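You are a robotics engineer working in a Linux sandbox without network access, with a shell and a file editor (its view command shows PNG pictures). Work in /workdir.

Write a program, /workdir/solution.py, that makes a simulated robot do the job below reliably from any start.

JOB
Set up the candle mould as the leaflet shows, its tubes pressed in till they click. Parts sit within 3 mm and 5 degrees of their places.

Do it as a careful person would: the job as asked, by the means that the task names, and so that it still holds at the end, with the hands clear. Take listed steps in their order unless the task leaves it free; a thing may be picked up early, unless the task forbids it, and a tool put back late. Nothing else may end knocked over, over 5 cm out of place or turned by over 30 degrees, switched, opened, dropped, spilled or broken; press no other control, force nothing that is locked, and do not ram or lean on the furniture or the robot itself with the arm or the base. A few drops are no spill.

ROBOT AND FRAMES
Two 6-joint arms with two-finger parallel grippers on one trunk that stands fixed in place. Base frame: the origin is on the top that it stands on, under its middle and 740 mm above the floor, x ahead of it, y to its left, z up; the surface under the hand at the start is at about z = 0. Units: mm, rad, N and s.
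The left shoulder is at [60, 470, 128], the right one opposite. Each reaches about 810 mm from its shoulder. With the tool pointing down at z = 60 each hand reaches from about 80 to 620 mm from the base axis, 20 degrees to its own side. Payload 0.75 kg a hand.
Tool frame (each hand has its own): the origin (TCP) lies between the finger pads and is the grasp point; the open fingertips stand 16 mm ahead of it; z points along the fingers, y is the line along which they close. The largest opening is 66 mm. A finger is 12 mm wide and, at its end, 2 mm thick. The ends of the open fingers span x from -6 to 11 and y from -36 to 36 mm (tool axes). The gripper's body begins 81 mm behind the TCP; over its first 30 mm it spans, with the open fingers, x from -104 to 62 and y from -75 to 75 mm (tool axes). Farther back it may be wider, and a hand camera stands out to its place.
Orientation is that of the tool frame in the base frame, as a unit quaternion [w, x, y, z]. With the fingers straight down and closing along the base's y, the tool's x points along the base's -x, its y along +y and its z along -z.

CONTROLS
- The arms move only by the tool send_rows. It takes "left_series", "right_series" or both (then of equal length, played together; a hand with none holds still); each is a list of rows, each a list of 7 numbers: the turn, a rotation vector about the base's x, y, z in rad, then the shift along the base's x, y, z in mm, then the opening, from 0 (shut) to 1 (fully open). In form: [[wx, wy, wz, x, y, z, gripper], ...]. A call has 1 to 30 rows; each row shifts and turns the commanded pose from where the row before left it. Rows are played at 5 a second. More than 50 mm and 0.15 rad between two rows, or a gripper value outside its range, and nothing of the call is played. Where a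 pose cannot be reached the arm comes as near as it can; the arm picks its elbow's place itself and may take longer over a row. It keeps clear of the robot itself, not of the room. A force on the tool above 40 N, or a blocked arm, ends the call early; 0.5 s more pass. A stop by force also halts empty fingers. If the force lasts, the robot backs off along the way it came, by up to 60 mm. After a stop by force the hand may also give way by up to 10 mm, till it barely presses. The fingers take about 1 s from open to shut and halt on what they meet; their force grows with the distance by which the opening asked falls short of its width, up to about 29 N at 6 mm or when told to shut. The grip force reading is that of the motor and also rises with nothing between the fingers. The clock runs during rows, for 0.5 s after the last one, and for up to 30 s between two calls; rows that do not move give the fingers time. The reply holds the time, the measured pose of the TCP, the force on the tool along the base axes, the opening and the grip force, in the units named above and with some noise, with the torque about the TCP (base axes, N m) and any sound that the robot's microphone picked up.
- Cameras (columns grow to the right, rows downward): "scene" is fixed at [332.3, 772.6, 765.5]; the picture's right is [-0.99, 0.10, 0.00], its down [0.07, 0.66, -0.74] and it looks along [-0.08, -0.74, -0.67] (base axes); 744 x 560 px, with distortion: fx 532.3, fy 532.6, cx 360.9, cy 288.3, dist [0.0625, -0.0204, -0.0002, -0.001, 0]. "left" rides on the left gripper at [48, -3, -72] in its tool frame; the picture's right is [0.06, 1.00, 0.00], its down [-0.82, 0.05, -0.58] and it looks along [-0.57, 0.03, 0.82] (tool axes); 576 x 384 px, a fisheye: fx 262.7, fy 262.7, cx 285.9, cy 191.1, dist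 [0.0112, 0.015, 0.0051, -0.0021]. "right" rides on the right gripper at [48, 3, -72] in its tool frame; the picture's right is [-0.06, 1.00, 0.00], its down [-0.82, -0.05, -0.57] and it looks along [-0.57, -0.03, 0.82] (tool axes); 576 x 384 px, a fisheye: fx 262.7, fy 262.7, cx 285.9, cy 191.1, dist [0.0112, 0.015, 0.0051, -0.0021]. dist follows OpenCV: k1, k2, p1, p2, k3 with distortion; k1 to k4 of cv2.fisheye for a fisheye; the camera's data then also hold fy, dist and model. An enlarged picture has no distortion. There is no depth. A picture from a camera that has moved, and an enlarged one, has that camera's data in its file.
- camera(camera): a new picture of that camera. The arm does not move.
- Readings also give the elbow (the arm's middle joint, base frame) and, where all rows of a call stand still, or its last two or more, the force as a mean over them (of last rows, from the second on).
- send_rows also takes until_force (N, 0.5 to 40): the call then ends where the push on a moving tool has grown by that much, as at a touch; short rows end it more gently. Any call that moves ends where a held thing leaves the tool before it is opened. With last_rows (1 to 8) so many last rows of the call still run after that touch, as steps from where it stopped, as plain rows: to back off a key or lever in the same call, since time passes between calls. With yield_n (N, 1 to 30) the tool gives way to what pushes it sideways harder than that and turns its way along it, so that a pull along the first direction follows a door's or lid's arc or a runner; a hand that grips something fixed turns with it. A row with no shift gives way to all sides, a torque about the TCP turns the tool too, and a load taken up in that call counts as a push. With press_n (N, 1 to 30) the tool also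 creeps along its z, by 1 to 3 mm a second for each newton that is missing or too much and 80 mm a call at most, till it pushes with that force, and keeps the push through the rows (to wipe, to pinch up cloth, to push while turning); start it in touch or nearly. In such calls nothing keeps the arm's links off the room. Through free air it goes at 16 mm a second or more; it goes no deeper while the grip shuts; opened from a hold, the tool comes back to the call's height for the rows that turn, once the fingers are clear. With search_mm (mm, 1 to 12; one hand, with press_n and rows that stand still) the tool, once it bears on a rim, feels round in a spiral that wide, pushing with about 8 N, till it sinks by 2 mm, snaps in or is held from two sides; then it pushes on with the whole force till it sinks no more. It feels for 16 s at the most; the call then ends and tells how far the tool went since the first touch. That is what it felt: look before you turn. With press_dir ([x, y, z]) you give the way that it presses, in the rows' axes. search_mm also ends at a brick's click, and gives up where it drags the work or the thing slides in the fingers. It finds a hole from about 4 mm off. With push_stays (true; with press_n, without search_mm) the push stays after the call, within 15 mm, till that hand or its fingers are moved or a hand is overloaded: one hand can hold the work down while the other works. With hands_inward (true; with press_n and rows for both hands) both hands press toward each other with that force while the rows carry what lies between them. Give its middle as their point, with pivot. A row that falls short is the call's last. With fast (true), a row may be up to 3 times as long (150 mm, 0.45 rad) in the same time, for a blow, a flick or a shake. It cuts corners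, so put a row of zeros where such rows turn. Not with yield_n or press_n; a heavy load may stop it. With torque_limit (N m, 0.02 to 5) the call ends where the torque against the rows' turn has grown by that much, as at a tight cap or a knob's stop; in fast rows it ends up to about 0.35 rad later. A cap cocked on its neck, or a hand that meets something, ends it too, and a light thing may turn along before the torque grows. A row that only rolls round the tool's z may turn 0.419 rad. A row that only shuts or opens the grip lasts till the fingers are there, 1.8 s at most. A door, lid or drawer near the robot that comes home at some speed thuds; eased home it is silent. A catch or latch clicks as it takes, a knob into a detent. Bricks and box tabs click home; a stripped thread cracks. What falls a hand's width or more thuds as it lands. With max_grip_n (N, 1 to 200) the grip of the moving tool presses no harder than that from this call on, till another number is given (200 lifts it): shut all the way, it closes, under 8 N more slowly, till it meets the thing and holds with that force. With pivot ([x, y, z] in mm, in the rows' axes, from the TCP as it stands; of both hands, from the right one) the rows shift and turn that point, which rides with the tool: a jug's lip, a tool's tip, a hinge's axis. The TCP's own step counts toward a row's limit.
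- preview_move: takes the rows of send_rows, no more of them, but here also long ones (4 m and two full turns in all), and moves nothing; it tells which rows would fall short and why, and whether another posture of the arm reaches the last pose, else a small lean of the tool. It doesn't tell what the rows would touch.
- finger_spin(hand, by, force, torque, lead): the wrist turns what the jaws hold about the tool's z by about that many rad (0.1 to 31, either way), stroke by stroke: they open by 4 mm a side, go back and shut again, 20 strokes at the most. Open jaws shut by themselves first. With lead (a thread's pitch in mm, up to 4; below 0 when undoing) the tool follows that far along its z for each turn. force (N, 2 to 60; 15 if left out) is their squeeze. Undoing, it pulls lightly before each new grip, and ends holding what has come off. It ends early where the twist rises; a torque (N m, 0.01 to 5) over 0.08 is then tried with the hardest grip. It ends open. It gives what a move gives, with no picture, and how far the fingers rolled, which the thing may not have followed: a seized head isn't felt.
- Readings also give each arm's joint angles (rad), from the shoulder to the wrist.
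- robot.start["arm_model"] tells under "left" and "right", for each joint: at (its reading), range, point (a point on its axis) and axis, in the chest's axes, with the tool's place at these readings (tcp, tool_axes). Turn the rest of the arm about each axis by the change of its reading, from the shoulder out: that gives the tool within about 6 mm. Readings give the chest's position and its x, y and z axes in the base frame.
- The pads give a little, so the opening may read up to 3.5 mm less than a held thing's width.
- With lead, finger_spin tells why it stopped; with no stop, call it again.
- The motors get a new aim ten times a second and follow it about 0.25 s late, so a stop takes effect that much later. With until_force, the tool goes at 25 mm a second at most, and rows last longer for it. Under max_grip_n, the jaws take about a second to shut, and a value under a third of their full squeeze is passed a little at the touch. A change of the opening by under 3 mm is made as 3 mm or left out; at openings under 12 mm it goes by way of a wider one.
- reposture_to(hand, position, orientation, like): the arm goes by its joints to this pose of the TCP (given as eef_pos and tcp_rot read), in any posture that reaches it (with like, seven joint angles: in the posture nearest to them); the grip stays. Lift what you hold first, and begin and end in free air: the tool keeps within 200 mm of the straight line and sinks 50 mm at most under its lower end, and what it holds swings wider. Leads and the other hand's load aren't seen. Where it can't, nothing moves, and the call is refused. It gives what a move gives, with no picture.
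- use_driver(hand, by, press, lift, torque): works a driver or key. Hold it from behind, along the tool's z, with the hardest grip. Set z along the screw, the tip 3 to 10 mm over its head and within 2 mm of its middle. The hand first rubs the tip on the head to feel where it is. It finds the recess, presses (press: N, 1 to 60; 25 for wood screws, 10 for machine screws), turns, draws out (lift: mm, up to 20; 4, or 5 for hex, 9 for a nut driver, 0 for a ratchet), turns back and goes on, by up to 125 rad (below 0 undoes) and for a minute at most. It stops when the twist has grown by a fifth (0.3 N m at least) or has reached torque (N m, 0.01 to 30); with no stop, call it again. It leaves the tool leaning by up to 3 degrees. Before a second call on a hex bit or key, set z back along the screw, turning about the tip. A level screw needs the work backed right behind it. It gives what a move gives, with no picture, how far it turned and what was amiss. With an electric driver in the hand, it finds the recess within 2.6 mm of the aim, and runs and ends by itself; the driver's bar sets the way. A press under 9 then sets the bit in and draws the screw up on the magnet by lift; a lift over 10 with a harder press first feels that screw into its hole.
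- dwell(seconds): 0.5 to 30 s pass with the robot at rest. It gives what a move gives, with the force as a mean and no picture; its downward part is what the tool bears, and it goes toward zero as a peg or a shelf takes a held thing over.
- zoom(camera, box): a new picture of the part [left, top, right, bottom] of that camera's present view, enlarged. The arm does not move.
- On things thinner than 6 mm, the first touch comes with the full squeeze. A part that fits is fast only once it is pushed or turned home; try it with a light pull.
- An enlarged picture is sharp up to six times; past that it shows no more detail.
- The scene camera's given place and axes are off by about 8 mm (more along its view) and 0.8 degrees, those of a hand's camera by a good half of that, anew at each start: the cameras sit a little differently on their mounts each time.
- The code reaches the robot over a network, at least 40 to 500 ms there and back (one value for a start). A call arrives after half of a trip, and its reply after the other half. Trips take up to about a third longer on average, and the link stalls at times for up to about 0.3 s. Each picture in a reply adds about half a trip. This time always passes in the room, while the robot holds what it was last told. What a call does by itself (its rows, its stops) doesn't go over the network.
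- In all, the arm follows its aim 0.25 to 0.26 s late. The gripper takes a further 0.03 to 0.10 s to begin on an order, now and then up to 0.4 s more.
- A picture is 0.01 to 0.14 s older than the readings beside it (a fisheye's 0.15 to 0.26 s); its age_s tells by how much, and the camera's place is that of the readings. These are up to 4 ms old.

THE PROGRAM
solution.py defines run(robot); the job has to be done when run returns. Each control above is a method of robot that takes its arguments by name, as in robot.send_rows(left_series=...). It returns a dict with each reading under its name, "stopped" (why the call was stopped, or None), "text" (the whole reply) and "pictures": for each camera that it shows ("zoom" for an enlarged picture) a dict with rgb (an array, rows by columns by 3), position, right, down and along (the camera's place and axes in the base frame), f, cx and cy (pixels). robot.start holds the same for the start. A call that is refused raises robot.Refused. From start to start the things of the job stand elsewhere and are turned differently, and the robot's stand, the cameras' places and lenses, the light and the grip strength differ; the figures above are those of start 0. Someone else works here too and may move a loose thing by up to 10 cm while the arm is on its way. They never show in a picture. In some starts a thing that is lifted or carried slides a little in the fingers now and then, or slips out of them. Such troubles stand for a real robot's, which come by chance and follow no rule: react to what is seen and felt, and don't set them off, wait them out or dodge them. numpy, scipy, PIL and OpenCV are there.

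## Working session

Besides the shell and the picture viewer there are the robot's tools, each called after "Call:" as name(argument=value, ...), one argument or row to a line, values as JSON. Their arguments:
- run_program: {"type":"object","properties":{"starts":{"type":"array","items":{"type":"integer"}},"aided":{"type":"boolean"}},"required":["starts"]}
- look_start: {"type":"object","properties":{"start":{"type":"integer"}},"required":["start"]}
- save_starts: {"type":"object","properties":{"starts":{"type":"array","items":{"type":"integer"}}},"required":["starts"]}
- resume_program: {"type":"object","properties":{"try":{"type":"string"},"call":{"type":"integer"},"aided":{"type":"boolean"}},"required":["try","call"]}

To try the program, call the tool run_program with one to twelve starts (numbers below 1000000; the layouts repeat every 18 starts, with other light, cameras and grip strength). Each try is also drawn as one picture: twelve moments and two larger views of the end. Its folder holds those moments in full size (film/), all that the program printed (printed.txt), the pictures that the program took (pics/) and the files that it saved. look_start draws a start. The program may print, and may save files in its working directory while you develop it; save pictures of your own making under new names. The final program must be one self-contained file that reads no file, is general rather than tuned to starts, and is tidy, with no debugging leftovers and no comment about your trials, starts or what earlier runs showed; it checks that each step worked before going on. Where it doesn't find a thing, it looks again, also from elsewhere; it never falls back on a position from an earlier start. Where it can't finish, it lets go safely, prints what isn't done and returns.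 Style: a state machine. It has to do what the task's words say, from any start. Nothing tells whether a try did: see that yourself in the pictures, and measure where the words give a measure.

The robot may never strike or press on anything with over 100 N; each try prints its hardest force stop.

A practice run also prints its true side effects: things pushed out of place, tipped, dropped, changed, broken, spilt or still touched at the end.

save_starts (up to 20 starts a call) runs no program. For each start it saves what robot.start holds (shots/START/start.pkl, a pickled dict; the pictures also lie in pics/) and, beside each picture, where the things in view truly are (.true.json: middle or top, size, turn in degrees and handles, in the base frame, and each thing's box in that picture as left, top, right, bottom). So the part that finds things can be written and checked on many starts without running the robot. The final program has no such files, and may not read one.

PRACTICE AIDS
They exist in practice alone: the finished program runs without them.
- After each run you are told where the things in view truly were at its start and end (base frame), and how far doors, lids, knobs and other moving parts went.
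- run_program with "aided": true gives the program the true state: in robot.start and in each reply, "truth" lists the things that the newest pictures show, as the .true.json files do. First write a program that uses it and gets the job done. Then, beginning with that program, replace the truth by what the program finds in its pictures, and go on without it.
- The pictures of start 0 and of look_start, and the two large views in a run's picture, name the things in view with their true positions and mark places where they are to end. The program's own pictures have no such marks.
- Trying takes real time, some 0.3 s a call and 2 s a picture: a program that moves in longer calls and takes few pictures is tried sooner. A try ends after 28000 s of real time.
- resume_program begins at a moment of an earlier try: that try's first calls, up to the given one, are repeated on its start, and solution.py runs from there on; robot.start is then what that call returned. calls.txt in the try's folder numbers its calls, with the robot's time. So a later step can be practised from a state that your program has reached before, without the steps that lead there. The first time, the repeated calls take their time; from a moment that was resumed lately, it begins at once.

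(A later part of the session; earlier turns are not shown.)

View /workdir/tmp/m1.png

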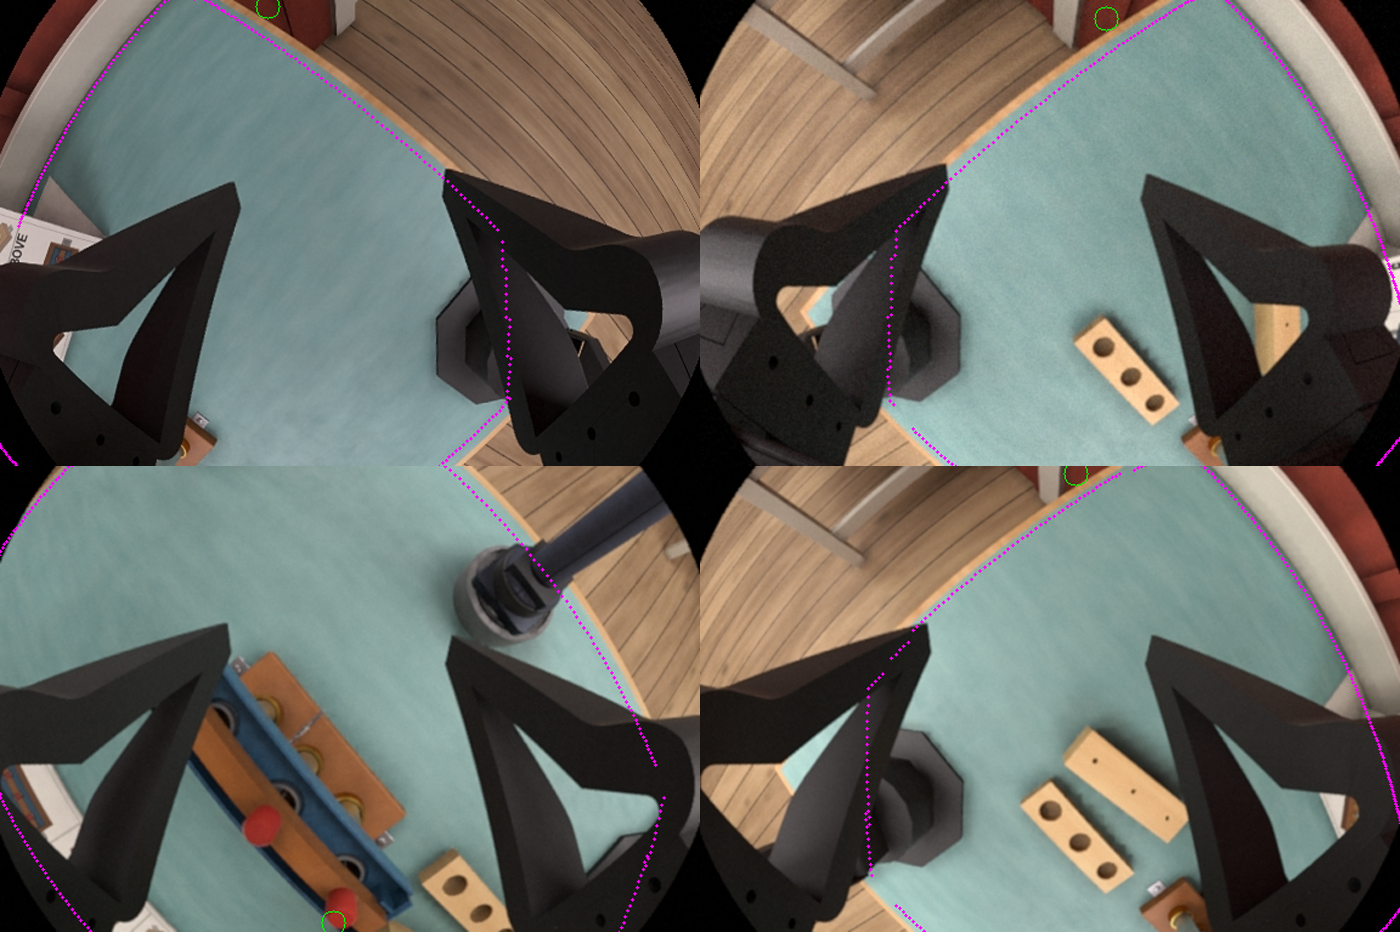

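```bash
cd /workdir && wc -l src/*.py && cat dev/build.sh && cat src/a_geom.py src/b_shape.py src/c_parts.py
```

```text
    97 src/a_geom.py
   165 src/b_shape.py
   152 src/c_parts.py
   233 src/d_view.py
   287 src/e_arm.py
   158 src/f_room.py
   223 src/g_find.py
    95 src/h_calib.py
   238 src/i_plan.py
   194 src/j_scout.py
   223 src/k_hands.py
   250 src/m_job.py
  2315 total
#!/bin/bash
cd /workdir; cat src/[a-y]_*.py "$@" > solution.py; python3 -m py_compile solution.py && wc -l solution.py
import itertools
from contextlib import suppress
from dataclasses import dataclass, replace

import cv2
import numpy as np
from scipy.optimize import least_squares
from scipy.spatial import ConvexHull
from scipy.spatial.transform import Rotation

X, Y, Z = np.eye(3)
DEG = np.pi / 180


# ------------------------------------------------------------------ poses (4 x 4 matrices, mm)

def unit(v):
    v = np.asarray(v, float)
    return v / np.maximum(np.linalg.norm(v, axis=-1, keepdims=True), 1e-12)


def wrap(angle):
    return (angle + np.pi) % (2 * np.pi) - np.pi


def rot(vector):
    return cv2.Rodrigues(np.asarray(vector, float))[0]


def rotvec(matrix):
    return Rotation.from_matrix(matrix[:3, :3]).as_rotvec()


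def spin(axis, angles):
    """Turns about axis 0, 1 or 2, one for each angle."""
    angles = np.asarray(angles, float)
    i, j = (axis + 1) % 3, (axis + 2) % 3
    out = np.zeros(angles.shape + (3, 3))
    out[..., axis, axis] = 1
    out[..., i, i] = out[..., j, j] = np.cos(angles)
    out[..., j, i] = np.sin(angles)
    out[..., i, j] = -out[..., j, i]
    return out


def pose(place=(0, 0, 0), turn=None):
    place, turn = np.asarray(place, float), np.eye(3) if turn is None else turn
    out = np.zeros(np.broadcast_shapes(place.shape[:-1], turn.shape[:-2]) + (4, 4))
    out[..., :3, :3], out[..., :3, 3], out[..., 3, 3] = turn, place, 1
    return out


def flat_pose(x, y, yaw, z=0.0):
    return pose((x, y, z), rot(Z * yaw))


def inv(T):
    return pose(-T[:3, :3].T @ T[:3, 3], T[:3, :3].T)


def apply(T, points):
    points = np.asarray(points, float) @ np.swapaxes(T[..., :3, :3], -1, -2)
    return points + (T[:3, 3] if T.ndim == 2 else T[..., None, :3, 3])


def shifted(T, shift):
    return pose(T[..., :3, 3] + shift, T[..., :3, :3])


def twisted(T, twist):
    """T turned about its own origin and shifted, both along the outer axes."""
    return pose(T[:3, 3] + twist[3:], rot(twist[:3]) @ T[:3, :3])


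def twist_between(A, B):
    return np.r_[rotvec(B[:3, :3] @ A[:3, :3].T), B[:3, 3] - A[:3, 3]]


def yaw_of(v):
    return np.arctan2(v[1], v[0])


def angle_between(a, b):
    return np.arccos(np.clip(unit(a) @ unit(b), -1, 1))


def turn_onto(a, b):
    return rot(unit(np.cross(a, b)) * angle_between(a, b))


def slides(*directions):
    """Ways in which a pose may be off, as twists of one standard deviation."""
    return np.array([np.r_[0, 0, 0, d] for d in directions], float)


def turns(T, pivot, *axes):
    return np.array([np.r_[a, np.cross(a, T[:3, 3] - pivot)] for a in axes], float)


# ------------------------------------------------------------------ shapes

@dataclass
class Solid:
    """An upright box or cylinder, with round holes (x, y, radius) right through it."""
    lo: np.ndarray
    hi: np.ndarray
    round: bool = False
    holes: tuple = ()

    def blocks(self, points, eye):
        """Which of the points does it hide from the eye?"""
        lo, hi = self.lo + 0.2, self.hi - 0.2
        way = eye - points
        way = np.where(np.abs(way) < 1e-9, 1e-9, way)
        a, b = (lo - points) / way, (hi - points) / way
        enter = np.maximum(np.minimum(a, b).max(1), 0)
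        leave = np.minimum(np.maximum(a, b).min(1), 1)

        def through(x, y, radius):
            p, d = points[:, :2] - (x, y), way[:, :2]
            dd = (d * d).sum(1)
            middle = -(p * d).sum(1) / dd
            half = middle ** 2 - ((p * p).sum(1) - radius ** 2) / dd
            half = np.where(half > 0, np.sqrt(np.abs(half)), -1)
            return middle - half, middle + half

        if self.round:
            a, b = through(*(lo + hi)[:2] / 2, (hi[0] - lo[0]) / 2)
            enter, leave = np.maximum(enter, a), np.minimum(leave, b)
        hidden = leave > enter
        for x, y, radius in self.holes:
            a, b = through(x, y, radius + 0.2)
            hidden &= ~((a <= enter) & (b >= leave))
        return hidden

    def distance(self, points):
        gap = np.abs(points - (self.lo + self.hi) / 2) - (self.hi - self.lo) / 2
        if self.round:
            side = np.linalg.norm(points[..., :2] - (self.lo + self.hi)[:2] / 2, axis=-1)
            gap = np.stack([side - (self.hi[0] - self.lo[0]) / 2, gap[..., 2]], -1)
        return np.linalg.norm(np.maximum(gap, 0), axis=-1) + np.minimum(gap.max(-1), 0)


class Hull:
    """The convex solid around some points."""

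    def __init__(self, corners):
        self.planes = np.unique(ConvexHull(corners).equations.round(6), axis=0)
        self.lo, self.hi = np.min(corners, 0), np.max(corners, 0)

    def blocks(self, points, eye):
        height = points @ self.planes[:, :3].T + self.planes[:, 3] + 0.2
        slope = (eye - points) @ self.planes[:, :3].T
        meet = -height / np.where(np.abs(slope) < 1e-9, 1e-9, slope)
        enter = np.where(slope < -1e-9, meet, 0).max(1, initial=0)
        return np.where(slope < -1e-9, 1, meet).min(1, initial=1) > enter

    def distance(self, points):
        return (points @ self.planes[:, :3].T + self.planes[:, 3]).max(-1)


class Shape:
    """A rigid thing: solids that hide and collide, and the edges that a picture shows of it."""

    def __init__(self, step=3.0):
        self.step, self.solids, self.barrels = step, [], []
        self.points, self.tangents = np.zeros((0, 3)), np.zeros((0, 3))

    def _edge(self, points, tangents):
        self.points = np.vstack([self.points, points])
        self.tangents = np.vstack([self.tangents, np.broadcast_to(tangents, points.shape)])
        return self

    def line(self, *corners):
        for a, b in zip(np.array(corners[:-1], float), np.array(corners[1:], float)):
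            n = max(2, int(np.linalg.norm(b - a) / self.step))
            self._edge(a + np.outer((np.arange(n) + 0.5) / n, b - a), unit(b - a))
        return self

    def circle(self, x, radius, z, count=None):
        count = count or max(14, int(2 * np.pi * radius / (0.8 * self.step)))
        a = np.arange(count) * 2 * np.pi / count
        c, s = np.cos(a), np.sin(a)
        return self._edge(np.c_[x + radius * c, radius * s, z + 0 * a], np.c_[-s, c, 0 * a])

    def rectangle(self, x0, x1, y0, y1, z):
        return self.line((x0, y0, z), (x1, y0, z), (x1, y1, z), (x0, y1, z), (x0, y0, z))

    def box(self, xs, ys, zs, holes=(), edges="top foot posts"):
        lo, hi = np.sort(np.array([xs, ys, zs], float)).T
        self.solids.append(Solid(lo, hi, False, holes))
        for name, z in (("top", hi[2]), ("foot", lo[2])):
            if name in edges:
                self.rectangle(lo[0], hi[0], lo[1], hi[1], z)
        if "posts" in edges:
            for x, y in itertools.product(xs, ys):
                self.line((x, y, lo[2]), (x, y, hi[2]))
        return self

    def cylinder(self, x, radius, zs, bore=None, edges="top foot sides"):
        holes = ((x, 0, bore),) if bore else ()
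        self.solids.append(Solid(np.array([x - radius, -radius, zs[0]]),
                                 np.array([x + radius, radius, zs[1]]), True, holes))
        for name, z in (("top", zs[1]), ("foot", zs[0])):
            if name in edges:
                self.circle(x, radius, z)
        if "sides" in edges:
            self.barrels.append((x, radius, zs))
        return self

    def hull(self, corners):
        self.solids.append(Hull(corners))
        return self

    def joined(self, *placed):
        """A new shape: this one with others set into it, each given as (shape, shift)."""
        out = Shape(self.step)
        for shape, shift in ((self, (0, 0, 0)), *placed):
            x, y, z = shift = np.array(shift, float)
            out._edge(shape.points + shift, shape.tangents)
            out.barrels += [(bx + x, r, (z0 + z, z1 + z)) for bx, r, (z0, z1) in shape.barrels]
            out.solids += [Solid(s.lo + shift, s.hi + shift, s.round,
                                 tuple((hx + x, hy + y, r) for hx, hy, r in s.holes))
                           for s in shape.solids]
        return out

    def outline(self, eye):
        """Edge points and their directions, with the barrels' sides as seen from the eye."""
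        points, tangents = [self.points], [self.tangents]
        for x, radius, (z0, z1) in self.barrels:
            out = eye[:2] - (x, 0)
            if np.linalg.norm(out) < radius * 1.05:
                continue
            n = max(2, int((z1 - z0) / self.step))
            z = z0 + (np.arange(n) + 0.5) / n * (z1 - z0)
            for side in (-1, 1):
                a = yaw_of(out) + side * np.arccos(radius / np.linalg.norm(out))
                points.append(np.c_[0 * z + x + radius * np.cos(a), 0 * z + radius * np.sin(a), z])
                tangents.append(np.tile(Z, (n, 1)))
        return np.vstack(points), np.vstack(tangents)

    def bounds(self):
        """The centre and radius of a ball around it."""
        lo, hi = np.min([s.lo for s in self.solids], 0), np.max([s.hi for s in self.solids], 0)
        return (lo + hi) / 2, np.linalg.norm(hi - lo) / 2

    def blocks(self, points, eye):
        hidden = np.zeros(len(points), bool)
        for solid in self.solids:
            hidden |= solid.blocks(points, eye)
        return hidden

    def distance(self, points):
        return np.min([solid.distance(points) for solid in self.solids], axis=0)

    def room_for(self, centres, radii, far=60.0):
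        """For each row of balls, the least gap between it and the shape, up to far."""
        middle, reach = self.bounds()
        near = np.linalg.norm(centres - middle, axis=-1) - radii < reach + far
        gaps = np.full(near.shape, far)
        gaps[near] = self.distance(centres[near]) - np.broadcast_to(radii, near.shape)[near]
        return np.minimum(gaps.min(-1), far)


# ------------------------------------------------------------------ the mould and its surroundings

SLOTS = (-60.0, 0.0, 60.0)      # sockets and holes, along the x of the base, pan, bar and blocks
SOCKET_FLOOR, SOCKET_RIM = 20.0, 35.7
TUBE_LENGTH, FLANGE_TOP = 120.0, 114.0
SADDLE_FLOOR, SADDLE_TOP = 14.8, 24.5
BAR_HEIGHT = 17.7
PIN_SHAFT, PIN_LENGTH = 130.0, 148.0
PIN_BLOCK_TOP, PIN_IN_BLOCK = 50.0, 5.5
ROUND = ("tube", "pin")


def both(a):
    return -a, a


def base_shape():
    shape = Shape().box(both(104.7), both(42.1), (0, 18.2), edges="top")
    shape.rectangle(*both(104.9), *both(41.9), 1.1)
    shape.box(both(125), both(10), (0, 4), edges="")
    for x in SLOTS:
        shape.cylinder(x, 17.9, (SOCKET_FLOOR, SOCKET_RIM), bore=13.15)
        shape.circle(x, 14.7, SOCKET_RIM).circle(x, 13.15, SOCKET_RIM - 1.9)
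    return shape


def tube_shape():
    shape = Shape(2.5).cylinder(0, 12.95, (1.6, 110), edges="foot sides").cylinder(0, 16.45, (110, FLANGE_TOP))
    shape.cylinder(0, 13, (FLANGE_TOP, TUBE_LENGTH - 1), bore=10, edges="")
    return shape.circle(0, 11.96, TUBE_LENGTH).circle(0, 10.05, TUBE_LENGTH)


def pan_shape():
    shape = Shape(2.5).box(both(94.6), both(26.55), (0, 1.2), [(x, 0, 13.7) for x in SLOTS], "foot")
    shape.box(both(94.6), both(26.55), (0.8, 4.8), [(x, 0, 15) for x in SLOTS], "")
    for x in SLOTS:
        shape.circle(x, 13.7, 1).circle(x, 15, 4.8)
    for k in (-1, 1):
        shape.box(both(93.6), (24.1 * k, 26.55 * k), (0, 15.7), edges="top")
        shape.box((91.15 * k, 94.7 * k), both(24), (0, 22.5), edges="")
        shape.box((79.6 * k, 91.15 * k), both(13.1), (3, SADDLE_FLOOR), edges="")
        for x, y, z in ((79.6, 8.4, SADDLE_FLOOR), (91.15, 24, 22.5), (94.7, 24, SADDLE_TOP)):
            shape.line((x * k, -y, z), (x * k, y, z))
        for j in (-1, 1):
            shape.box((79.6 * k, 91.15 * k), (8.45 * j, 13.1 * j), (3, 22.5), edges="")
            for y, z in ((8.45, 22.5), (10.5, SADDLE_TOP), (13.05, SADDLE_TOP)):
                shape.line((79.6 * k, y * j, z), (91.15 * k, y * j, z))
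    return shape


def bar_shape():
    shape = Shape(2.5).box(both(90.5), both(8.05), (0, BAR_HEIGHT), [(x, 0, 4.4) for x in SLOTS])
    shape.box(both(90), both(7.5), (2.1, BAR_HEIGHT - 2.1), [(x, 0, 2.4) for x in SLOTS], "")
    for x in SLOTS:
        for radius, z in ((4.4, 0), (2.4, 2.1), (2.4, BAR_HEIGHT - 2.1), (4.4, BAR_HEIGHT)):
            shape.circle(x, radius, z)
    return shape


def pin_shape():
    shape = Shape(2.0).cylinder(0, 1.9, (2.5, PIN_SHAFT), edges="foot sides")
    shape.cylinder(0, 7.8, (PIN_SHAFT, PIN_LENGTH - 3), edges="sides")
    return shape.circle(0, 7.8, PIN_SHAFT, 48).circle(0, 5.9, PIN_LENGTH, 36)


def block_shape(length, height, hole):
    shape = Shape().box(both(length / 2), both(25), (0, height))
    for x in SLOTS:
        shape.circle(x, hole, height)
    return shape


def leaflet_shape():
    side = ((-96.5, 0), (56.5, 265), (96.5, 0))
    shape = Shape(8).hull([(x, y, z) for x in both(210) for y, z in side])
    return shape.line(*[(x, *side[k]) for x, k in ((-210, 0), (210, 0), (210, 1), (-210, 1), (-210, 0))])


def finger_shape(gap):
    """Both fingers in the tool's axes, with the edges that the hand's own camera sees."""
    shape = Shape(1.0)
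    sections = ((15.5, -1.5, 8.3, 0, 1.6), (-12, -11.6, 13.7, 2.7, 14), (-30, -18.2, 21, 4.5, 23),
                (-48, -25, 28, 6.3, 26), (-72, -18, 20, 7, 26))
    for k in (-1, 1):
        def at(x, y, z):
            return x, k * (gap / 2 + y), z
        shape.line(at(8.32, -0.06, 15.5), at(-1.55, -0.06, 15.5), at(-16.39, 4.06, -25))
        shape.line(at(8.32, 1.58, 15.5), at(13.67, 13.94, -12))
        shape.hull([at(x, y, z) for z, x0, x1, y0, y1 in sections for x in (x0, x1) for y in (y0, y1)])
    return shape.box((-20, 20), both(75), (-96, -72), edges="")


def hand_balls(gap):
    """Balls (x, y, z, radius) that fill the gripper, in the tool's axes; the bulky parts padded."""
    finger = [(x, y, z, r) for z, xs, y, r in (
        (14.7, (-0.8, 7.5), 0.9, 0.9), (8, (-2.3, 7.6), 2.8, 2.2), (0, (-3.6, 7.6), 5, 3.7),
        (-10, (-5.5, 8), 7.8, 5.5), (-22, (-8, 10), 11.5, 8), (-38, (-13, 1, 16), 14.5, 12),
        (-58, (-10, 10), 15, 14)) for x in xs]
    body = [(x, y, -84, 18) for x in (-8, 8) for y in range(-63, 64, 21)]
    body += [(30, 0, -80, 13), (48, 0, -79, 18), (-15, 0, -112, 35), (-50, 0, -120, 22),
             (-88, 8, -112, 32), (-88, -8, -112, 32)]
    return np.array([(x, k * (gap / 2 + y), z, r) for k in (-1, 1) for x, y, z, r in finger] + body)


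def ball_row(a, b, radius, count):
    return np.c_[np.linspace(a, b, count), np.full(count, radius)]


SHAPES = {"base": base_shape(), "tube": tube_shape(), "pan": pan_shape(), "bar": bar_shape(),
          "pin": pin_shape(), "tube block": block_shape(180, 22, 14),
          "pin block": block_shape(170, PIN_BLOCK_TOP, 3.3), "leaflet": leaflet_shape()}
SHAPES["stand"] = SHAPES["base"].joined(*[(SHAPES["tube"], (x, 0, SOCKET_FLOOR)) for x in SLOTS])
PART_BALLS = {
    "tube": np.vstack([ball_row((0, 0, 10), (0, 0, 95), 14, 7), [(0, 0, 108, 18)]]),
    "pan": np.vstack([ball_row((-84, y, 12), (84, y, 12), 15, 9) for y in both(14)]),
    "bar": ball_row((-83, 0, 9), (83, 0, 9), 11, 13),
    "pin": np.vstack([ball_row((0, 0, 3), (0, 0, 125), 5, 14), [(0, 0, 139, 11)]])}
# How each thing can lie on the table, seen from a frame under its middle with x along it.
LYING_TUBE = pose((-60, 0, 12.95), spin(1, 88.2 * DEG))
RESTS = {kind: [np.eye(4)] for kind in SHAPES}
RESTS["tube"] = [LYING_TUBE, flat_pose(0, 0, np.pi) @ LYING_TUBE]
RESTS["pin"] = [pose((-74, 0, 1.9), spin(1, 87.4 * DEG))]
RESTS["pan"].append(pose(Z * SADDLE_TOP, spin(0, np.pi)))
RESTS["bar"].append(pose((0, BAR_HEIGHT / 2, 8.05), spin(0, np.pi / 2)))
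MAST = Shape().cylinder(0, 50, (0, 46), edges="").cylinder(0, 38, (0, 90), edges="").hull(
    [(x + 24 * np.cos(a), 24 * np.sin(a), z) for x, z in ((3, 60), (-170, 600))
     for a in np.arange(8) * np.pi / 4])
ARM_FOOT = Shape().cylinder(0, 108, (0, 20), edges="").cylinder(0, 81, (0, 150), edges="").box(
    (-190, 0), both(55), (0, 75), edges="")


@dataclass(eq=False)
class Thing:
    kind: str
    T: np.ndarray
    slot: float = None      # where along the base it has been set in; None while it is loose
    sure: bool = False      # has a close look told which way round it lies?
    pressed: int = 0        # of a tube: the number of the last press that should have sent it home

    @property
    def shape(self):
        return SHAPES[self.kind]

    @property
    def upright(self):
        return self.T[2, 2] > 0.9

    @property
    def middle(self):
        return apply(self.T, Z * {"tube": TUBE_LENGTH / 2, "pin": PIN_LENGTH - 9}.get(self.kind, BAR_HEIGHT / 2))
```

```bash
cd /workdir && cat src/d_view.py src/g_find.py
```

```text
# ------------------------------------------------------------------ pictures

def lens_project(lens, points):
    """Pixels of points that are given in the camera's axes."""
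    x, y, z = np.moveaxis(np.asarray(points, float), -1, 0)
    if lens.get("model") == "fisheye":
        r = np.hypot(x, y) + 1e-9
        t = np.arctan2(r, z)
        scale = t * np.polyval(np.r_[lens["dist"][::-1], 1], t * t) / r
    else:
        scale = 1 / np.maximum(z, 1e-3)
        if "dist" in lens:
            r2 = np.minimum((x * x + y * y) * scale ** 2, 1.5)
            scale = scale * (1 + r2 * (lens["dist"][0] + r2 * lens["dist"][1]))
    return np.stack([lens["f"] * x * scale + lens["cx"],
                     lens.get("fy", lens["f"]) * y * scale + lens["cy"]], -1)


def lens_rays(lens, pixels):
    """Unit vectors, in a hand camera's axes, toward what the pixels show."""
    flat = (pixels - (lens["cx"], lens["cy"])) / lens["f"]
    if lens.get("model") != "fisheye":
        return unit(np.c_[flat, np.ones(len(flat))])
    t = np.linspace(0, 1.5, 60)
    t = np.interp(np.linalg.norm(flat, axis=1), t * np.polyval(np.r_[lens["dist"][::-1], 1], t * t), t)
    return np.c_[unit(flat) * np.sin(t)[:, None], np.cos(t)]


def camera_pose(picture):
    u, _, v = np.linalg.svd(np.array([picture[k] for k in ("right", "down", "along")], float).T)
    return pose(picture["position"], u @ v)


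def sample(image, pixels, border=0):
    pixels = np.asarray(pixels, np.float32)
    if not pixels.size:
        return np.zeros(pixels.shape[:-1] + image.shape[2:], image.dtype)
    grid = pixels if pixels.ndim == 3 else pixels.reshape(1, -1, 2)
    out = cv2.remap(image, grid, None, cv2.INTER_LINEAR, borderValue=border)
    return out.reshape(pixels.shape[:-1] + image.shape[2:])


class View:
    """A picture, the best guess at its camera's pose, and the edges in it."""
    BINS = 8

    def __init__(self, picture, T=None):
        self.lens, self.rgb = picture, np.ascontiguousarray(picture["rgb"])
        self.T = camera_pose(picture) if T is None else T
        self.lighten()

    def lighten(self):
        """Drop the large arrays that are worked out on demand."""
        self._tensor = self._chamfer = self.free = self.colours = None

    @property
    def eye(self):
        return self.T[:3, 3]

    def project(self, points):
        return lens_project(self.lens, apply(inv(self.T), points))

    def shows(self, points):
        uv = self.project(points)
        inside = ((uv > 3) & (uv < np.array(self.rgb.shape[1::-1]) - 4)).all(-1)
        return inside & ((np.asarray(points) - self.eye) @ self.T[:3, 2] > 5)

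    @property
    def tensor(self):
        """Colour gradients as (xx, xy, yy), in units of the weakest step that counts as an edge."""
        if self._tensor is None:
            image = np.sqrt(cv2.GaussianBlur(self.rgb.astype(np.float32), (0, 0), 1.0) + 12)
            grey = image.mean(2, keepdims=True)
            image = grey + 2.2 * cv2.GaussianBlur(image - grey, (0, 0), 0.7)
            gx, gy = (cv2.Sobel(image, -1, *d, ksize=3) / 8 for d in ((1, 0), (0, 1)))
            tensor = np.dstack([(a * b).sum(2) for a, b in ((gx, gx), (gx, gy), (gy, gy))])
            grain = np.median(tensor[..., 0] + tensor[..., 2])
            self._tensor = tensor / max(3.5 * grain, 0.045 ** 2)
        return self._tensor

    @property
    def chamfer(self):
        """For each direction, how far every pixel is from an edge that faces that way."""
        if self._chamfer is None:
            xx, xy, yy = np.moveaxis(self.tensor, 2, 0)
            facing = np.arctan2(2 * xy, xx - yy) / 2
            strength = 100 * np.sqrt(np.minimum(xx + yy, 9e4))
            gx, gy = ((strength * f(facing)).astype(np.int16) for f in (np.cos, np.sin))
            edges = cv2.Canny(gx, gy, 110, 220, L2gradient=True) > 0
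            maps = []
            for k in range(self.BINS):
                near = np.abs(wrap(2 * (facing - k * np.pi / self.BINS))) < 1.8 * np.pi / self.BINS
                maps.append(cv2.distanceTransform((~(edges & near)).astype(np.uint8), cv2.DIST_L2, 3))
            self._chamfer = np.array(maps)
        return self._chamfer

    def edges_across(self, pixels, normals, reach, keep=5):
        """The offsets and weights of the clearest edges on each pixel's normal."""
        offsets = np.arange(-reach - 1, reach + 2)
        along = normals[:, ::-1] * (1, -1)
        line = pixels[:, None] + offsets[:, None] * normals[:, None]
        tensor = sum(sample(self.tensor, line + k * along[:, None]) for k in (-1.5, 0, 1.5)) / 3

        def power(n):
            return (tensor * np.c_[n[:, 0] ** 2, 2 * n[:, 0] * n[:, 1], n[:, 1] ** 2][:, None]).sum(2)

        profile = np.sqrt(np.maximum(power(normals) - 2 * power(along), 0))
        a, b, c = profile[:, :-2], profile[:, 1:-1], profile[:, 2:]
        peak = np.where((b > a) & (b >= c) & (b > 0.7), b, 0)
        where = offsets[1:-1] + np.clip((a - c) / np.minimum(2 * (a - 2 * b + c), -1e-6), -0.5, 0.5)
        best = np.argsort(-peak, 1)[:, :keep]
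        peak, where = np.take_along_axis(peak, best, 1), np.take_along_axis(where, best, 1)
        return where, peak / (peak + 2.0)


# ------------------------------------------------------------------ fitting a shape to edges

@dataclass
class Fit:
    T: np.ndarray
    score: float = 0.0      # the share of the visible outline that lies on edges
    count: int = 0          # outline points in view
    merit: float = -np.inf
    cov: np.ndarray = None  # of the twist

    @property
    def evidence(self):
        """Grows with the edges that it explains, and shrinks with those that it claims in vain."""
        return self.count * max(self.merit - 0.2, -1)

    def good(self, score=0.6, count=40):
        return self.score >= score and self.count >= count


class Outline:
    """The visible edge points of a shape in one view, and how they move with its pose."""

    def __init__(self, view, shape, T, others=()):
        points, tangents = shape.outline(apply(inv(T), view.eye))
        keep = view.shows(apply(T, points))
        points, tangents = points[keep], tangents[keep] @ T[:3, :3].T
        points = apply(T, points)
        for other, place in ((shape, T), *others):
            back = inv(place)
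            keep = ~other.blocks(apply(back, points), apply(back, view.eye))
            points, tangents = points[keep], tangents[keep]
        keep = np.abs((unit(points - view.eye) * tangents).sum(1)) < 0.995
        self.view, self.points, tangents = view, points[keep], tangents[keep]
        self.pixels = view.project(self.points)
        self.normals = unit(view.project(self.points + 0.1 * tangents) - self.pixels)[:, ::-1] * (1, -1)
        arms = self.points - T[:3, 3]
        moves = [np.cross(axis, arms) for axis in (X, Y, Z)] + [X, Y, Z]
        steps = [1e-4] * 3 + [1e-2] * 3
        self.motion = np.stack([(view.project(self.points + move * h) - self.pixels) / h
                                for move, h in zip(moves, steps)], -1)
        self.across = np.einsum("ni,nik->nk", self.normals, self.motion)


def search_starts(outline, ways, wanted):
    """Try a grid over the ways that the pose may be off; give the best distinct matches."""
    pick = np.linspace(0, len(outline.pixels) - 1, min(len(outline.pixels), 160)).astype(int)
    motion = outline.motion[pick] @ ways.T
    _, spread, axes = np.linalg.svd(motion.reshape(-1, len(ways)), full_matrices=False)
    spread = spread / np.sqrt(len(pick))
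    step = 3.0
    while np.prod(2 * np.round(2.6 * spread / step) + 1) > 16000:
        step *= 1.12
    halves = np.round(2.6 * spread / step).astype(int)
    grid = np.stack(np.meshgrid(*[np.arange(-n, n + 1) for n in halves], indexing="ij"), -1)
    grid = grid.reshape(-1, len(spread))
    guesses = (grid * step / np.maximum(spread, 1e-6)) @ axes
    keep = (guesses ** 2).sum(1) < 3.3 ** 2
    grid, guesses = grid[keep], guesses[keep]
    chamfer = outline.view.chamfer
    uv = outline.pixels[pick] + (guesses @ motion.reshape(-1, len(ways)).T).reshape(len(guesses), -1, 2)
    uv = np.clip(uv + 0.5, 0, np.array(chamfer.shape[:0:-1]) - 1).astype(np.int32)
    facing = np.round(yaw_of(outline.normals[pick].T) / np.pi * View.BINS).astype(int) % View.BINS
    near = np.maximum(1 - chamfer[facing, uv[..., 1], uv[..., 0]] / (1.3 * step + 1), 0)
    merit = near.mean(1) - 0.004 * (guesses ** 2).sum(1)
    starts = []
    while len(starts) < wanted and merit.max() > 0.1:
        best = merit.argmax()
        starts.append(guesses[best])
        merit[np.abs(grid - grid[best]).max(1) <= 1] = 0
    return starts, step


def rough_match(view, shape, T, others, blur=14.0):
    """How much nearer the outline lies to edges of its direction than to those across it."""
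    outline = Outline(view, shape, T, others)
    u, v = (outline.pixels + 0.5).astype(int).T
    facing = np.round(yaw_of(outline.normals.T) / np.pi * View.BINS).astype(int)
    along, across = (np.exp(-view.chamfer[k % View.BINS, v, u] / blur) for k in (facing, facing + View.BINS // 2))
    return (along - 0.5 * across).sum() / (len(u) + 60)


def refine(views, shape, T0, ways, z, blur):
    """Pull the outline onto the edges. views: pairs of a view and what else stands in it."""
    for blur in (blur, max(1.6, blur / 2), 1.1, 0.9):
        T = twisted(T0, z @ ways)
        outlines = [Outline(view, shape, T, others) for view, others in views]
        outlines = [o for o in outlines if len(o.pixels)]
        if sum(len(o.pixels) for o in outlines) < 12:
            return Fit(T)
        found = [o.view.edges_across(o.pixels, o.normals, int(2.5 * blur + 3)) for o in outlines]
        where, weight = (np.vstack(part) for part in zip(*found))
        J = np.vstack([o.across for o in outlines]) @ ways.T
        step = np.zeros(len(ways))
        for width in np.geomspace(blur, max(0.9, blur / 2), 5):
            off = where - (J @ step)[:, None]
            belief = weight * np.exp(-off ** 2 / (2 * width ** 2))
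            share = belief / (belief.sum(1, keepdims=True) + 0.12)
            trust = 0.35 / width ** 2
            info = J.T @ (J * (trust * share.sum(1))[:, None]) + np.eye(len(ways))
            step += np.linalg.solve(info, trust * J.T @ (share * off).sum(1) - z - step)
        z = z + step
    off = np.abs(where - (J @ step)[:, None])
    hits = ((off < 1.5) & (weight > 0.3)).any(1)
    merit = (weight * np.exp(-off ** 2 / 3)).max(1).sum() / (len(hits) + 25) - 0.003 * z @ z
    return Fit(twisted(T0, z @ ways), hits.mean(), len(hits), merit, ways.T @ np.linalg.inv(info) @ ways)


def fit_shape(views, shape, T0, ways, tries=4):
    """The pose near T0 at which the shape's outline best matches the views."""
    outline = max((Outline(view, shape, T0, others) for view, others in views),
                  key=lambda o: len(o.pixels))
    if len(outline.pixels) < 12:
        return Fit(T0)
    starts, step = search_starts(outline, ways, tries)
    fits = [refine(views, shape, T0, ways, z, max(2.5, 0.9 * step)) for z in starts]
    return max(fits, key=lambda fit: fit.merit, default=Fit(T0))


# ------------------------------------------------------------------ finding things by their colours

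# Logarithms of red / green, blue / green and green, less those of the table: middle and spread.
COLOURS = {"table": ((0, 0, -0.05), (0.045, 0.04, 0.45)),
           "grey": ((0.23, 0, -0.15), (0.075, 0.045, 0.6)),
           "brown": ((0.6, -0.37, -0.5), (0.11, 0.16, 0.3)),
           "pale": ((0.41, -0.28, 0.03), (0.055, 0.06, 0.25)),
           "blue": ((-0.08, 0.22, -0.65), (0.14, 0.08, 0.45)),
           "red": ((1.15, -0.11, -0.92), (0.22, 0.09, 0.4)),
           "black": ((0.2, 0, -1.8), (0.15, 0.1, 0.3))}
TABLE_TOP = np.array([(x, y, 0.0) for x in range(-40, 461, 10) for y in range(-520, 521, 10)])

# Things on the table as patches: colour, weight, height, middle (along, across) and size (along, across).
PATTERNS = {
    "base": (("brown", 1, 18, 0, 0, 204, 80),),
    "tube": (("grey", 1.6, 14, 0, 0, 118, 22), ("grey", -1.2, 14, 0, 0, 146, 50)),
    "pan": (("blue", 1.3, 14, 0, 0, 188, 52),),
    "bar": (("brown", 1.6, 14, 0, 0, 178, 14), ("brown", -1.2, 14, 0, 0, 202, 38)),
    "pin": (("red", 0.8, 7, 65, 0, 14, 11), ("grey", 0.7, 7, -12, 0, 120, 5),
            ("grey", -0.7, 7, -12, 0, 120, 23)),
    "tube block": (("pale", 1.5, 18, 0, 0, 178, 48), ("pale", -0.8, 18, 0, 0, 210, 80)),
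    "pin block": (("pale", 1.5, 48, 0, 0, 168, 48), ("pale", -0.8, 48, 0, 0, 200, 80)),
    "leaflet": (("grey", 0.25, 18, 0, -86, 410, 12), ("grey", 0.25, 100, 0, -39, 410, 12),
                ("grey", 0.25, 230, 0, 36, 410, 12), ("table", 0.25, 0, 0, -115, 420, 20))}
# Points of each thing that show its colour from all sides.
MARKS = {kind: (colour, np.array(list(itertools.product(*axes)), float)) for kind, colour, *axes in (
    ("tube", "grey", [0], [0], range(8, 113, 8)), ("pan", "blue", range(-84, 85, 14), (-21, 21), [6]),
    ("bar", "brown", (-82, -72, -45, -30, -15, 15, 30, 45, 72, 82), [0], [9]), ("pin", "red", [0], [0], (137, 141)),
    ("tube block", "pale", (-82, -30, 30, 82), (-16, 16), [20]), ("pin block", "pale", (-76, -30, 30, 76), (-16, 16), [46]),
    ("leaflet", "grey", range(-200, 201, 40), [-89], [13]))}


def pixel_rays(view):
    """The direction of every other pixel, in the base's axes."""
    v, u = np.mgrid[0:view.rgb.shape[0]:2, 0:view.rgb.shape[1]:2] + 0.5
    return (lens_rays(view.lens, np.c_[u.ravel(), v.ravel()]) @ view.T[:3, :3].T).reshape(u.shape + (3,))


def hidden_by(shape, T, eye, rays):
    centre, radius = shape.bounds()
    centre = apply(T, centre) - eye
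    near = rays @ centre > (np.sqrt(centre @ centre - radius ** 2) if centre @ centre > radius ** 2 else -np.inf)
    near[near] = shape.blocks(apply(inv(T), eye + 2000 * rays[near]), apply(inv(T), eye))
    return near


def free_pixels(view):
    """Every other pixel of a hand camera's view: 1 where the robot is not in the way."""
    if view.free is None:
        rays = pixel_rays(view)
        hidden = hidden_by(*view.fingers, view.eye, rays) | (rays @ view.T[:3, 2] < 0.45)
        for centre, radius in zip(*view.other_arm):
            centre = centre - view.eye
            hidden |= rays @ centre > np.sqrt(max(centre @ centre - radius ** 2, 0))
        view.free = 1 - cv2.dilate(hidden.astype(np.uint8), np.ones((5, 5), np.uint8))
    return view.free


def in_sight(view, points, free=None):
    ahead = (points - view.eye) @ view.T[:3, 2] > 10
    return ahead & (sample(free_pixels(view) if free is None else free, view.project(points) / 2 - 0.25) > 0)


def colour_logs(view):
    logs = np.log(cv2.GaussianBlur(view.rgb.astype(np.float32), (0, 0), 0.8) + 8)
    return logs @ np.array([[1, 0, 0], [-1, -1, 1], [0, 1, 0]], np.float32)


def colour_shares(view):
    """For each colour, how likely it is at every pixel."""
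    if view.colours is None:
        logs = colour_logs(view)
        table = sample(logs, view.project(TABLE_TOP[in_sight(view, TABLE_TOP)]))
        logs = logs - np.median(table[table[:, 0] <= np.percentile(table[:, 0], 60)], 0)
        odds = np.array([np.exp(-0.5 * (((logs - middle) / spread) ** 2).sum(2)) / np.prod(spread) ** 0.5
                         for middle, spread in COLOURS.values()], np.float32)
        view.colours = dict(zip(COLOURS, odds / (odds.sum(0) + 0.02)))
    return view.colours


class Chart:
    """The colours of some views, laid onto level planes over the table."""
    CELL = 3.5

    def __init__(self, views, middle=(270, 0), reach=630):
        self.views, self.planes = views, {}
        self.free = [free_pixels(view).copy() for view in views]
        self.rays = [pixel_rays(view) for view in views]
        steps = np.arange(-reach, reach + 1, self.CELL)
        self.cells = np.array(middle[:2]) + np.stack(np.meshgrid(steps, steps), -1)
        self.allowed = np.ones(self.cells.shape[:2], bool)
        self.sights = {}

    def leave_out(self, scenery):
        """Don't count the pixels that show these things."""
        for view, free, rays in zip(self.views, self.free, self.rays):
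            for shape, T in scenery:
                free[hidden_by(shape, T, view.eye, rays)] = 0
        if scenery:
            self.planes, self.sights = {}, {}

    def plane(self, colour, z):
        if z not in self.sights:
            points = np.dstack([self.cells, np.full(self.cells.shape[:2], z)])
            self.sights[z] = [(view.project(points).astype(np.float32),
                               (np.maximum(unit(view.eye - points)[..., 2], 0) ** 4).astype(np.float32))
                              for view in self.views]
        if (colour, z) not in self.planes:
            total, weights = 0, 1e-4
            for view, free, (pixels, steep) in zip(self.views, self.free, self.sights[z]):
                weight = steep * sample(free, pixels / 2 - 0.25)
                total, weights = total + weight * sample(colour_shares(view)[colour], pixels), weights + weight
            self.planes[colour, z] = total / weights
        return self.planes[colour, z]

    def table_outline(self):
        table = cv2.erode((self.plane("table", 0) > 0.6).astype(np.uint8), np.ones((7, 7), np.uint8))
        _, labels, stats, _ = cv2.connectedComponentsWithStats(table)
        points = self.cells[(stats[labels, cv2.CC_STAT_AREA] > 1500) & (table > 0)]
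        return ConvexHull(points).equations

    def peaks(self, score, count, least, apart):
        """The best cells of a score, as (score, row, column)."""
        score, found = np.float32(score * self.allowed), []
        while len(found) < count and score.max() > least:
            i, j = np.unravel_index(score.argmax(), score.shape)
            found.append((score[i, j], i, j))
            cv2.circle(score, (int(j), int(i)), int(apart / self.CELL), 0, -1)
        return found

    def matches(self, kind, count, least=0.45):
        """The likeliest places of a pattern, as (score, pose on the table)."""
        size = len(self.cells)
        side = int(1.42 * size) | 1
        best, yaws = np.zeros((size, size), np.float32), np.zeros((size, size))
        lopsided = any(patch[3] or patch[4] for patch in PATTERNS[kind])
        for degrees in range(0, 360 if lopsided else 180, 3 if kind in ("pin", "tube") else 6):
            level = cv2.getRotationMatrix2D(((size - 1) / 2, (size - 1) / 2), degrees, 1)
            level[:, 2] += (side - size) / 2
            score = 0
            for colour, weight, z, along, across, *patch in PATTERNS[kind]:
                offset = np.array([[0, 0, along], [0, 0, across]]) / self.CELL
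                turned = cv2.warpAffine(self.plane(colour, z), level - offset, (side, side))
                score = score + weight * cv2.blur(turned, tuple(int(p / self.CELL) | 1 for p in patch))
            score = cv2.warpAffine(score, level, (size, size), flags=cv2.INTER_LINEAR | cv2.WARP_INVERSE_MAP)
            best, yaws = np.maximum(best, score), np.where(score > best, degrees * DEG, yaws)
        return [(s, flat_pose(*self.cells[i, j], yaws[i, j])) for s, i, j in self.peaks(best, count, least, 24)]

    def ring(self, colour, z, inner, outer):
        """The share of a colour in a ring around each cell."""
        radii = np.hypot(*np.mgrid[-6:7, -6:7]) * self.CELL
        mask = np.float32((radii >= inner) & (radii < outer))
        return cv2.filter2D(self.plane(colour, z), -1, mask / mask.sum())

    def standing(self, kind, count):
        """The likeliest places of an upright pin, by its head, or tube, by its bore and flange."""
        if kind == "pin":
            heads = [1.2 * self.ring("red", z, 0, 5.5) - 0.8 * self.ring("red", z, 0, 17.6) for z in (141, 148)]
            found = self.peaks(np.min(heads, 0), count, 0.35, 30)
        else:
            mouths = self.ring("black", TUBE_LENGTH, 0, 5.5) * self.ring("grey", FLANGE_TOP + 2, 10.5, 16)
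            found = self.peaks(np.sqrt(np.abs(mouths)), count, 0.55, 30)
        return [(score, flat_pose(*self.cells[i, j], 0)) for score, i, j in found]


def agreement(views, thing, scenery=(), colour=None):
    """How much of the thing has its own colour, or another, in the views that show its place."""
    colour, points, shares = colour or MARKS[thing.kind][0], apply(thing.T, MARKS[thing.kind][1]), []
    for view in views:
        seen = in_sight(view, points) & (unit(view.eye - points)[:, 2] > 0.5)
        for shape, T in scenery:
            seen[seen] = ~shape.blocks(apply(inv(T), points[seen]), apply(inv(T), view.eye))
        if seen.mean() > 0.5:
            shares.append(sample(colour_shares(view)[colour], view.project(points[seen])).mean())
    return np.mean(shares) if shares else 0.0


def table_ways(T, middle, shift, turn, height=1.0):
    return np.vstack([slides(X * shift, Y * shift, Z * height), turns(T, middle, Z * turn * DEG)])


def guesses(chart, room, kind, count):
    """Poses that a thing of this kind may have, the likeliest first."""
    for block in room.all("pin block") if kind == "pin" else ():
        yield from (shifted(T, Z * PIN_IN_BLOCK) for _, T in chart.standing(kind, count + 3)
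                    if block.shape.distance(apply(inv(block.T), T[:3, 3])) < 3)
    found = [(score, T @ RESTS[kind][0]) for score, T in chart.matches(kind, 3 * count + 1)]
    if kind == "tube":
        found += chart.standing(kind, count + 2)
    yield from (T for _, T in sorted(found, key=lambda guess: -guess[0]))


def sharpened(views, thing, scenery):
    """The thing's pose by its edges in the view that shows it best."""
    points = apply(thing.T, thing.shape.points[::4])
    view = max(views, key=lambda v: in_sight(v, points).mean() ** 2 * unit(v.eye - thing.middle)[2]
               / np.linalg.norm(v.eye - thing.middle))
    ways = table_ways(thing.T, thing.middle, *((20, 3, 2) if thing.kind == "leaflet" else (3.5, 3, 1)))
    fit = fit_shape([(view, [view.fingers, *scenery])], thing.shape, thing.T, ways, 3)
    return fit.T if fit.good(0.65, 25) else thing.T


def find_things(chart, room, wanted):
    """Add to the room what the chart shows of the things wanted (kind: how many)."""
    if room.table is not None:
        chart.allowed = (chart.cells @ room.table[:, :2].T + room.table[:, 2]).max(-1) < -10
    chart.leave_out(room.fixed + room.scenery())
    for kind, count in wanted.items():
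        found = []
        for T in guesses(chart, room, kind, count) if count > 0 else ():
            thing = Thing(kind, T)
            if room.overlaps(thing) or room.is_mirage(thing):
                continue
            if agreement(chart.views, thing, room.scenery()) > 0.5:
                if kind != "tube":
                    thing.T = sharpened(chart.views, thing, room.scenery())
                found.append(thing)
                room.things.append(thing)
            if len(found) == count:
                break
        chart.leave_out([(thing.shape, thing.T) for thing in found])
```

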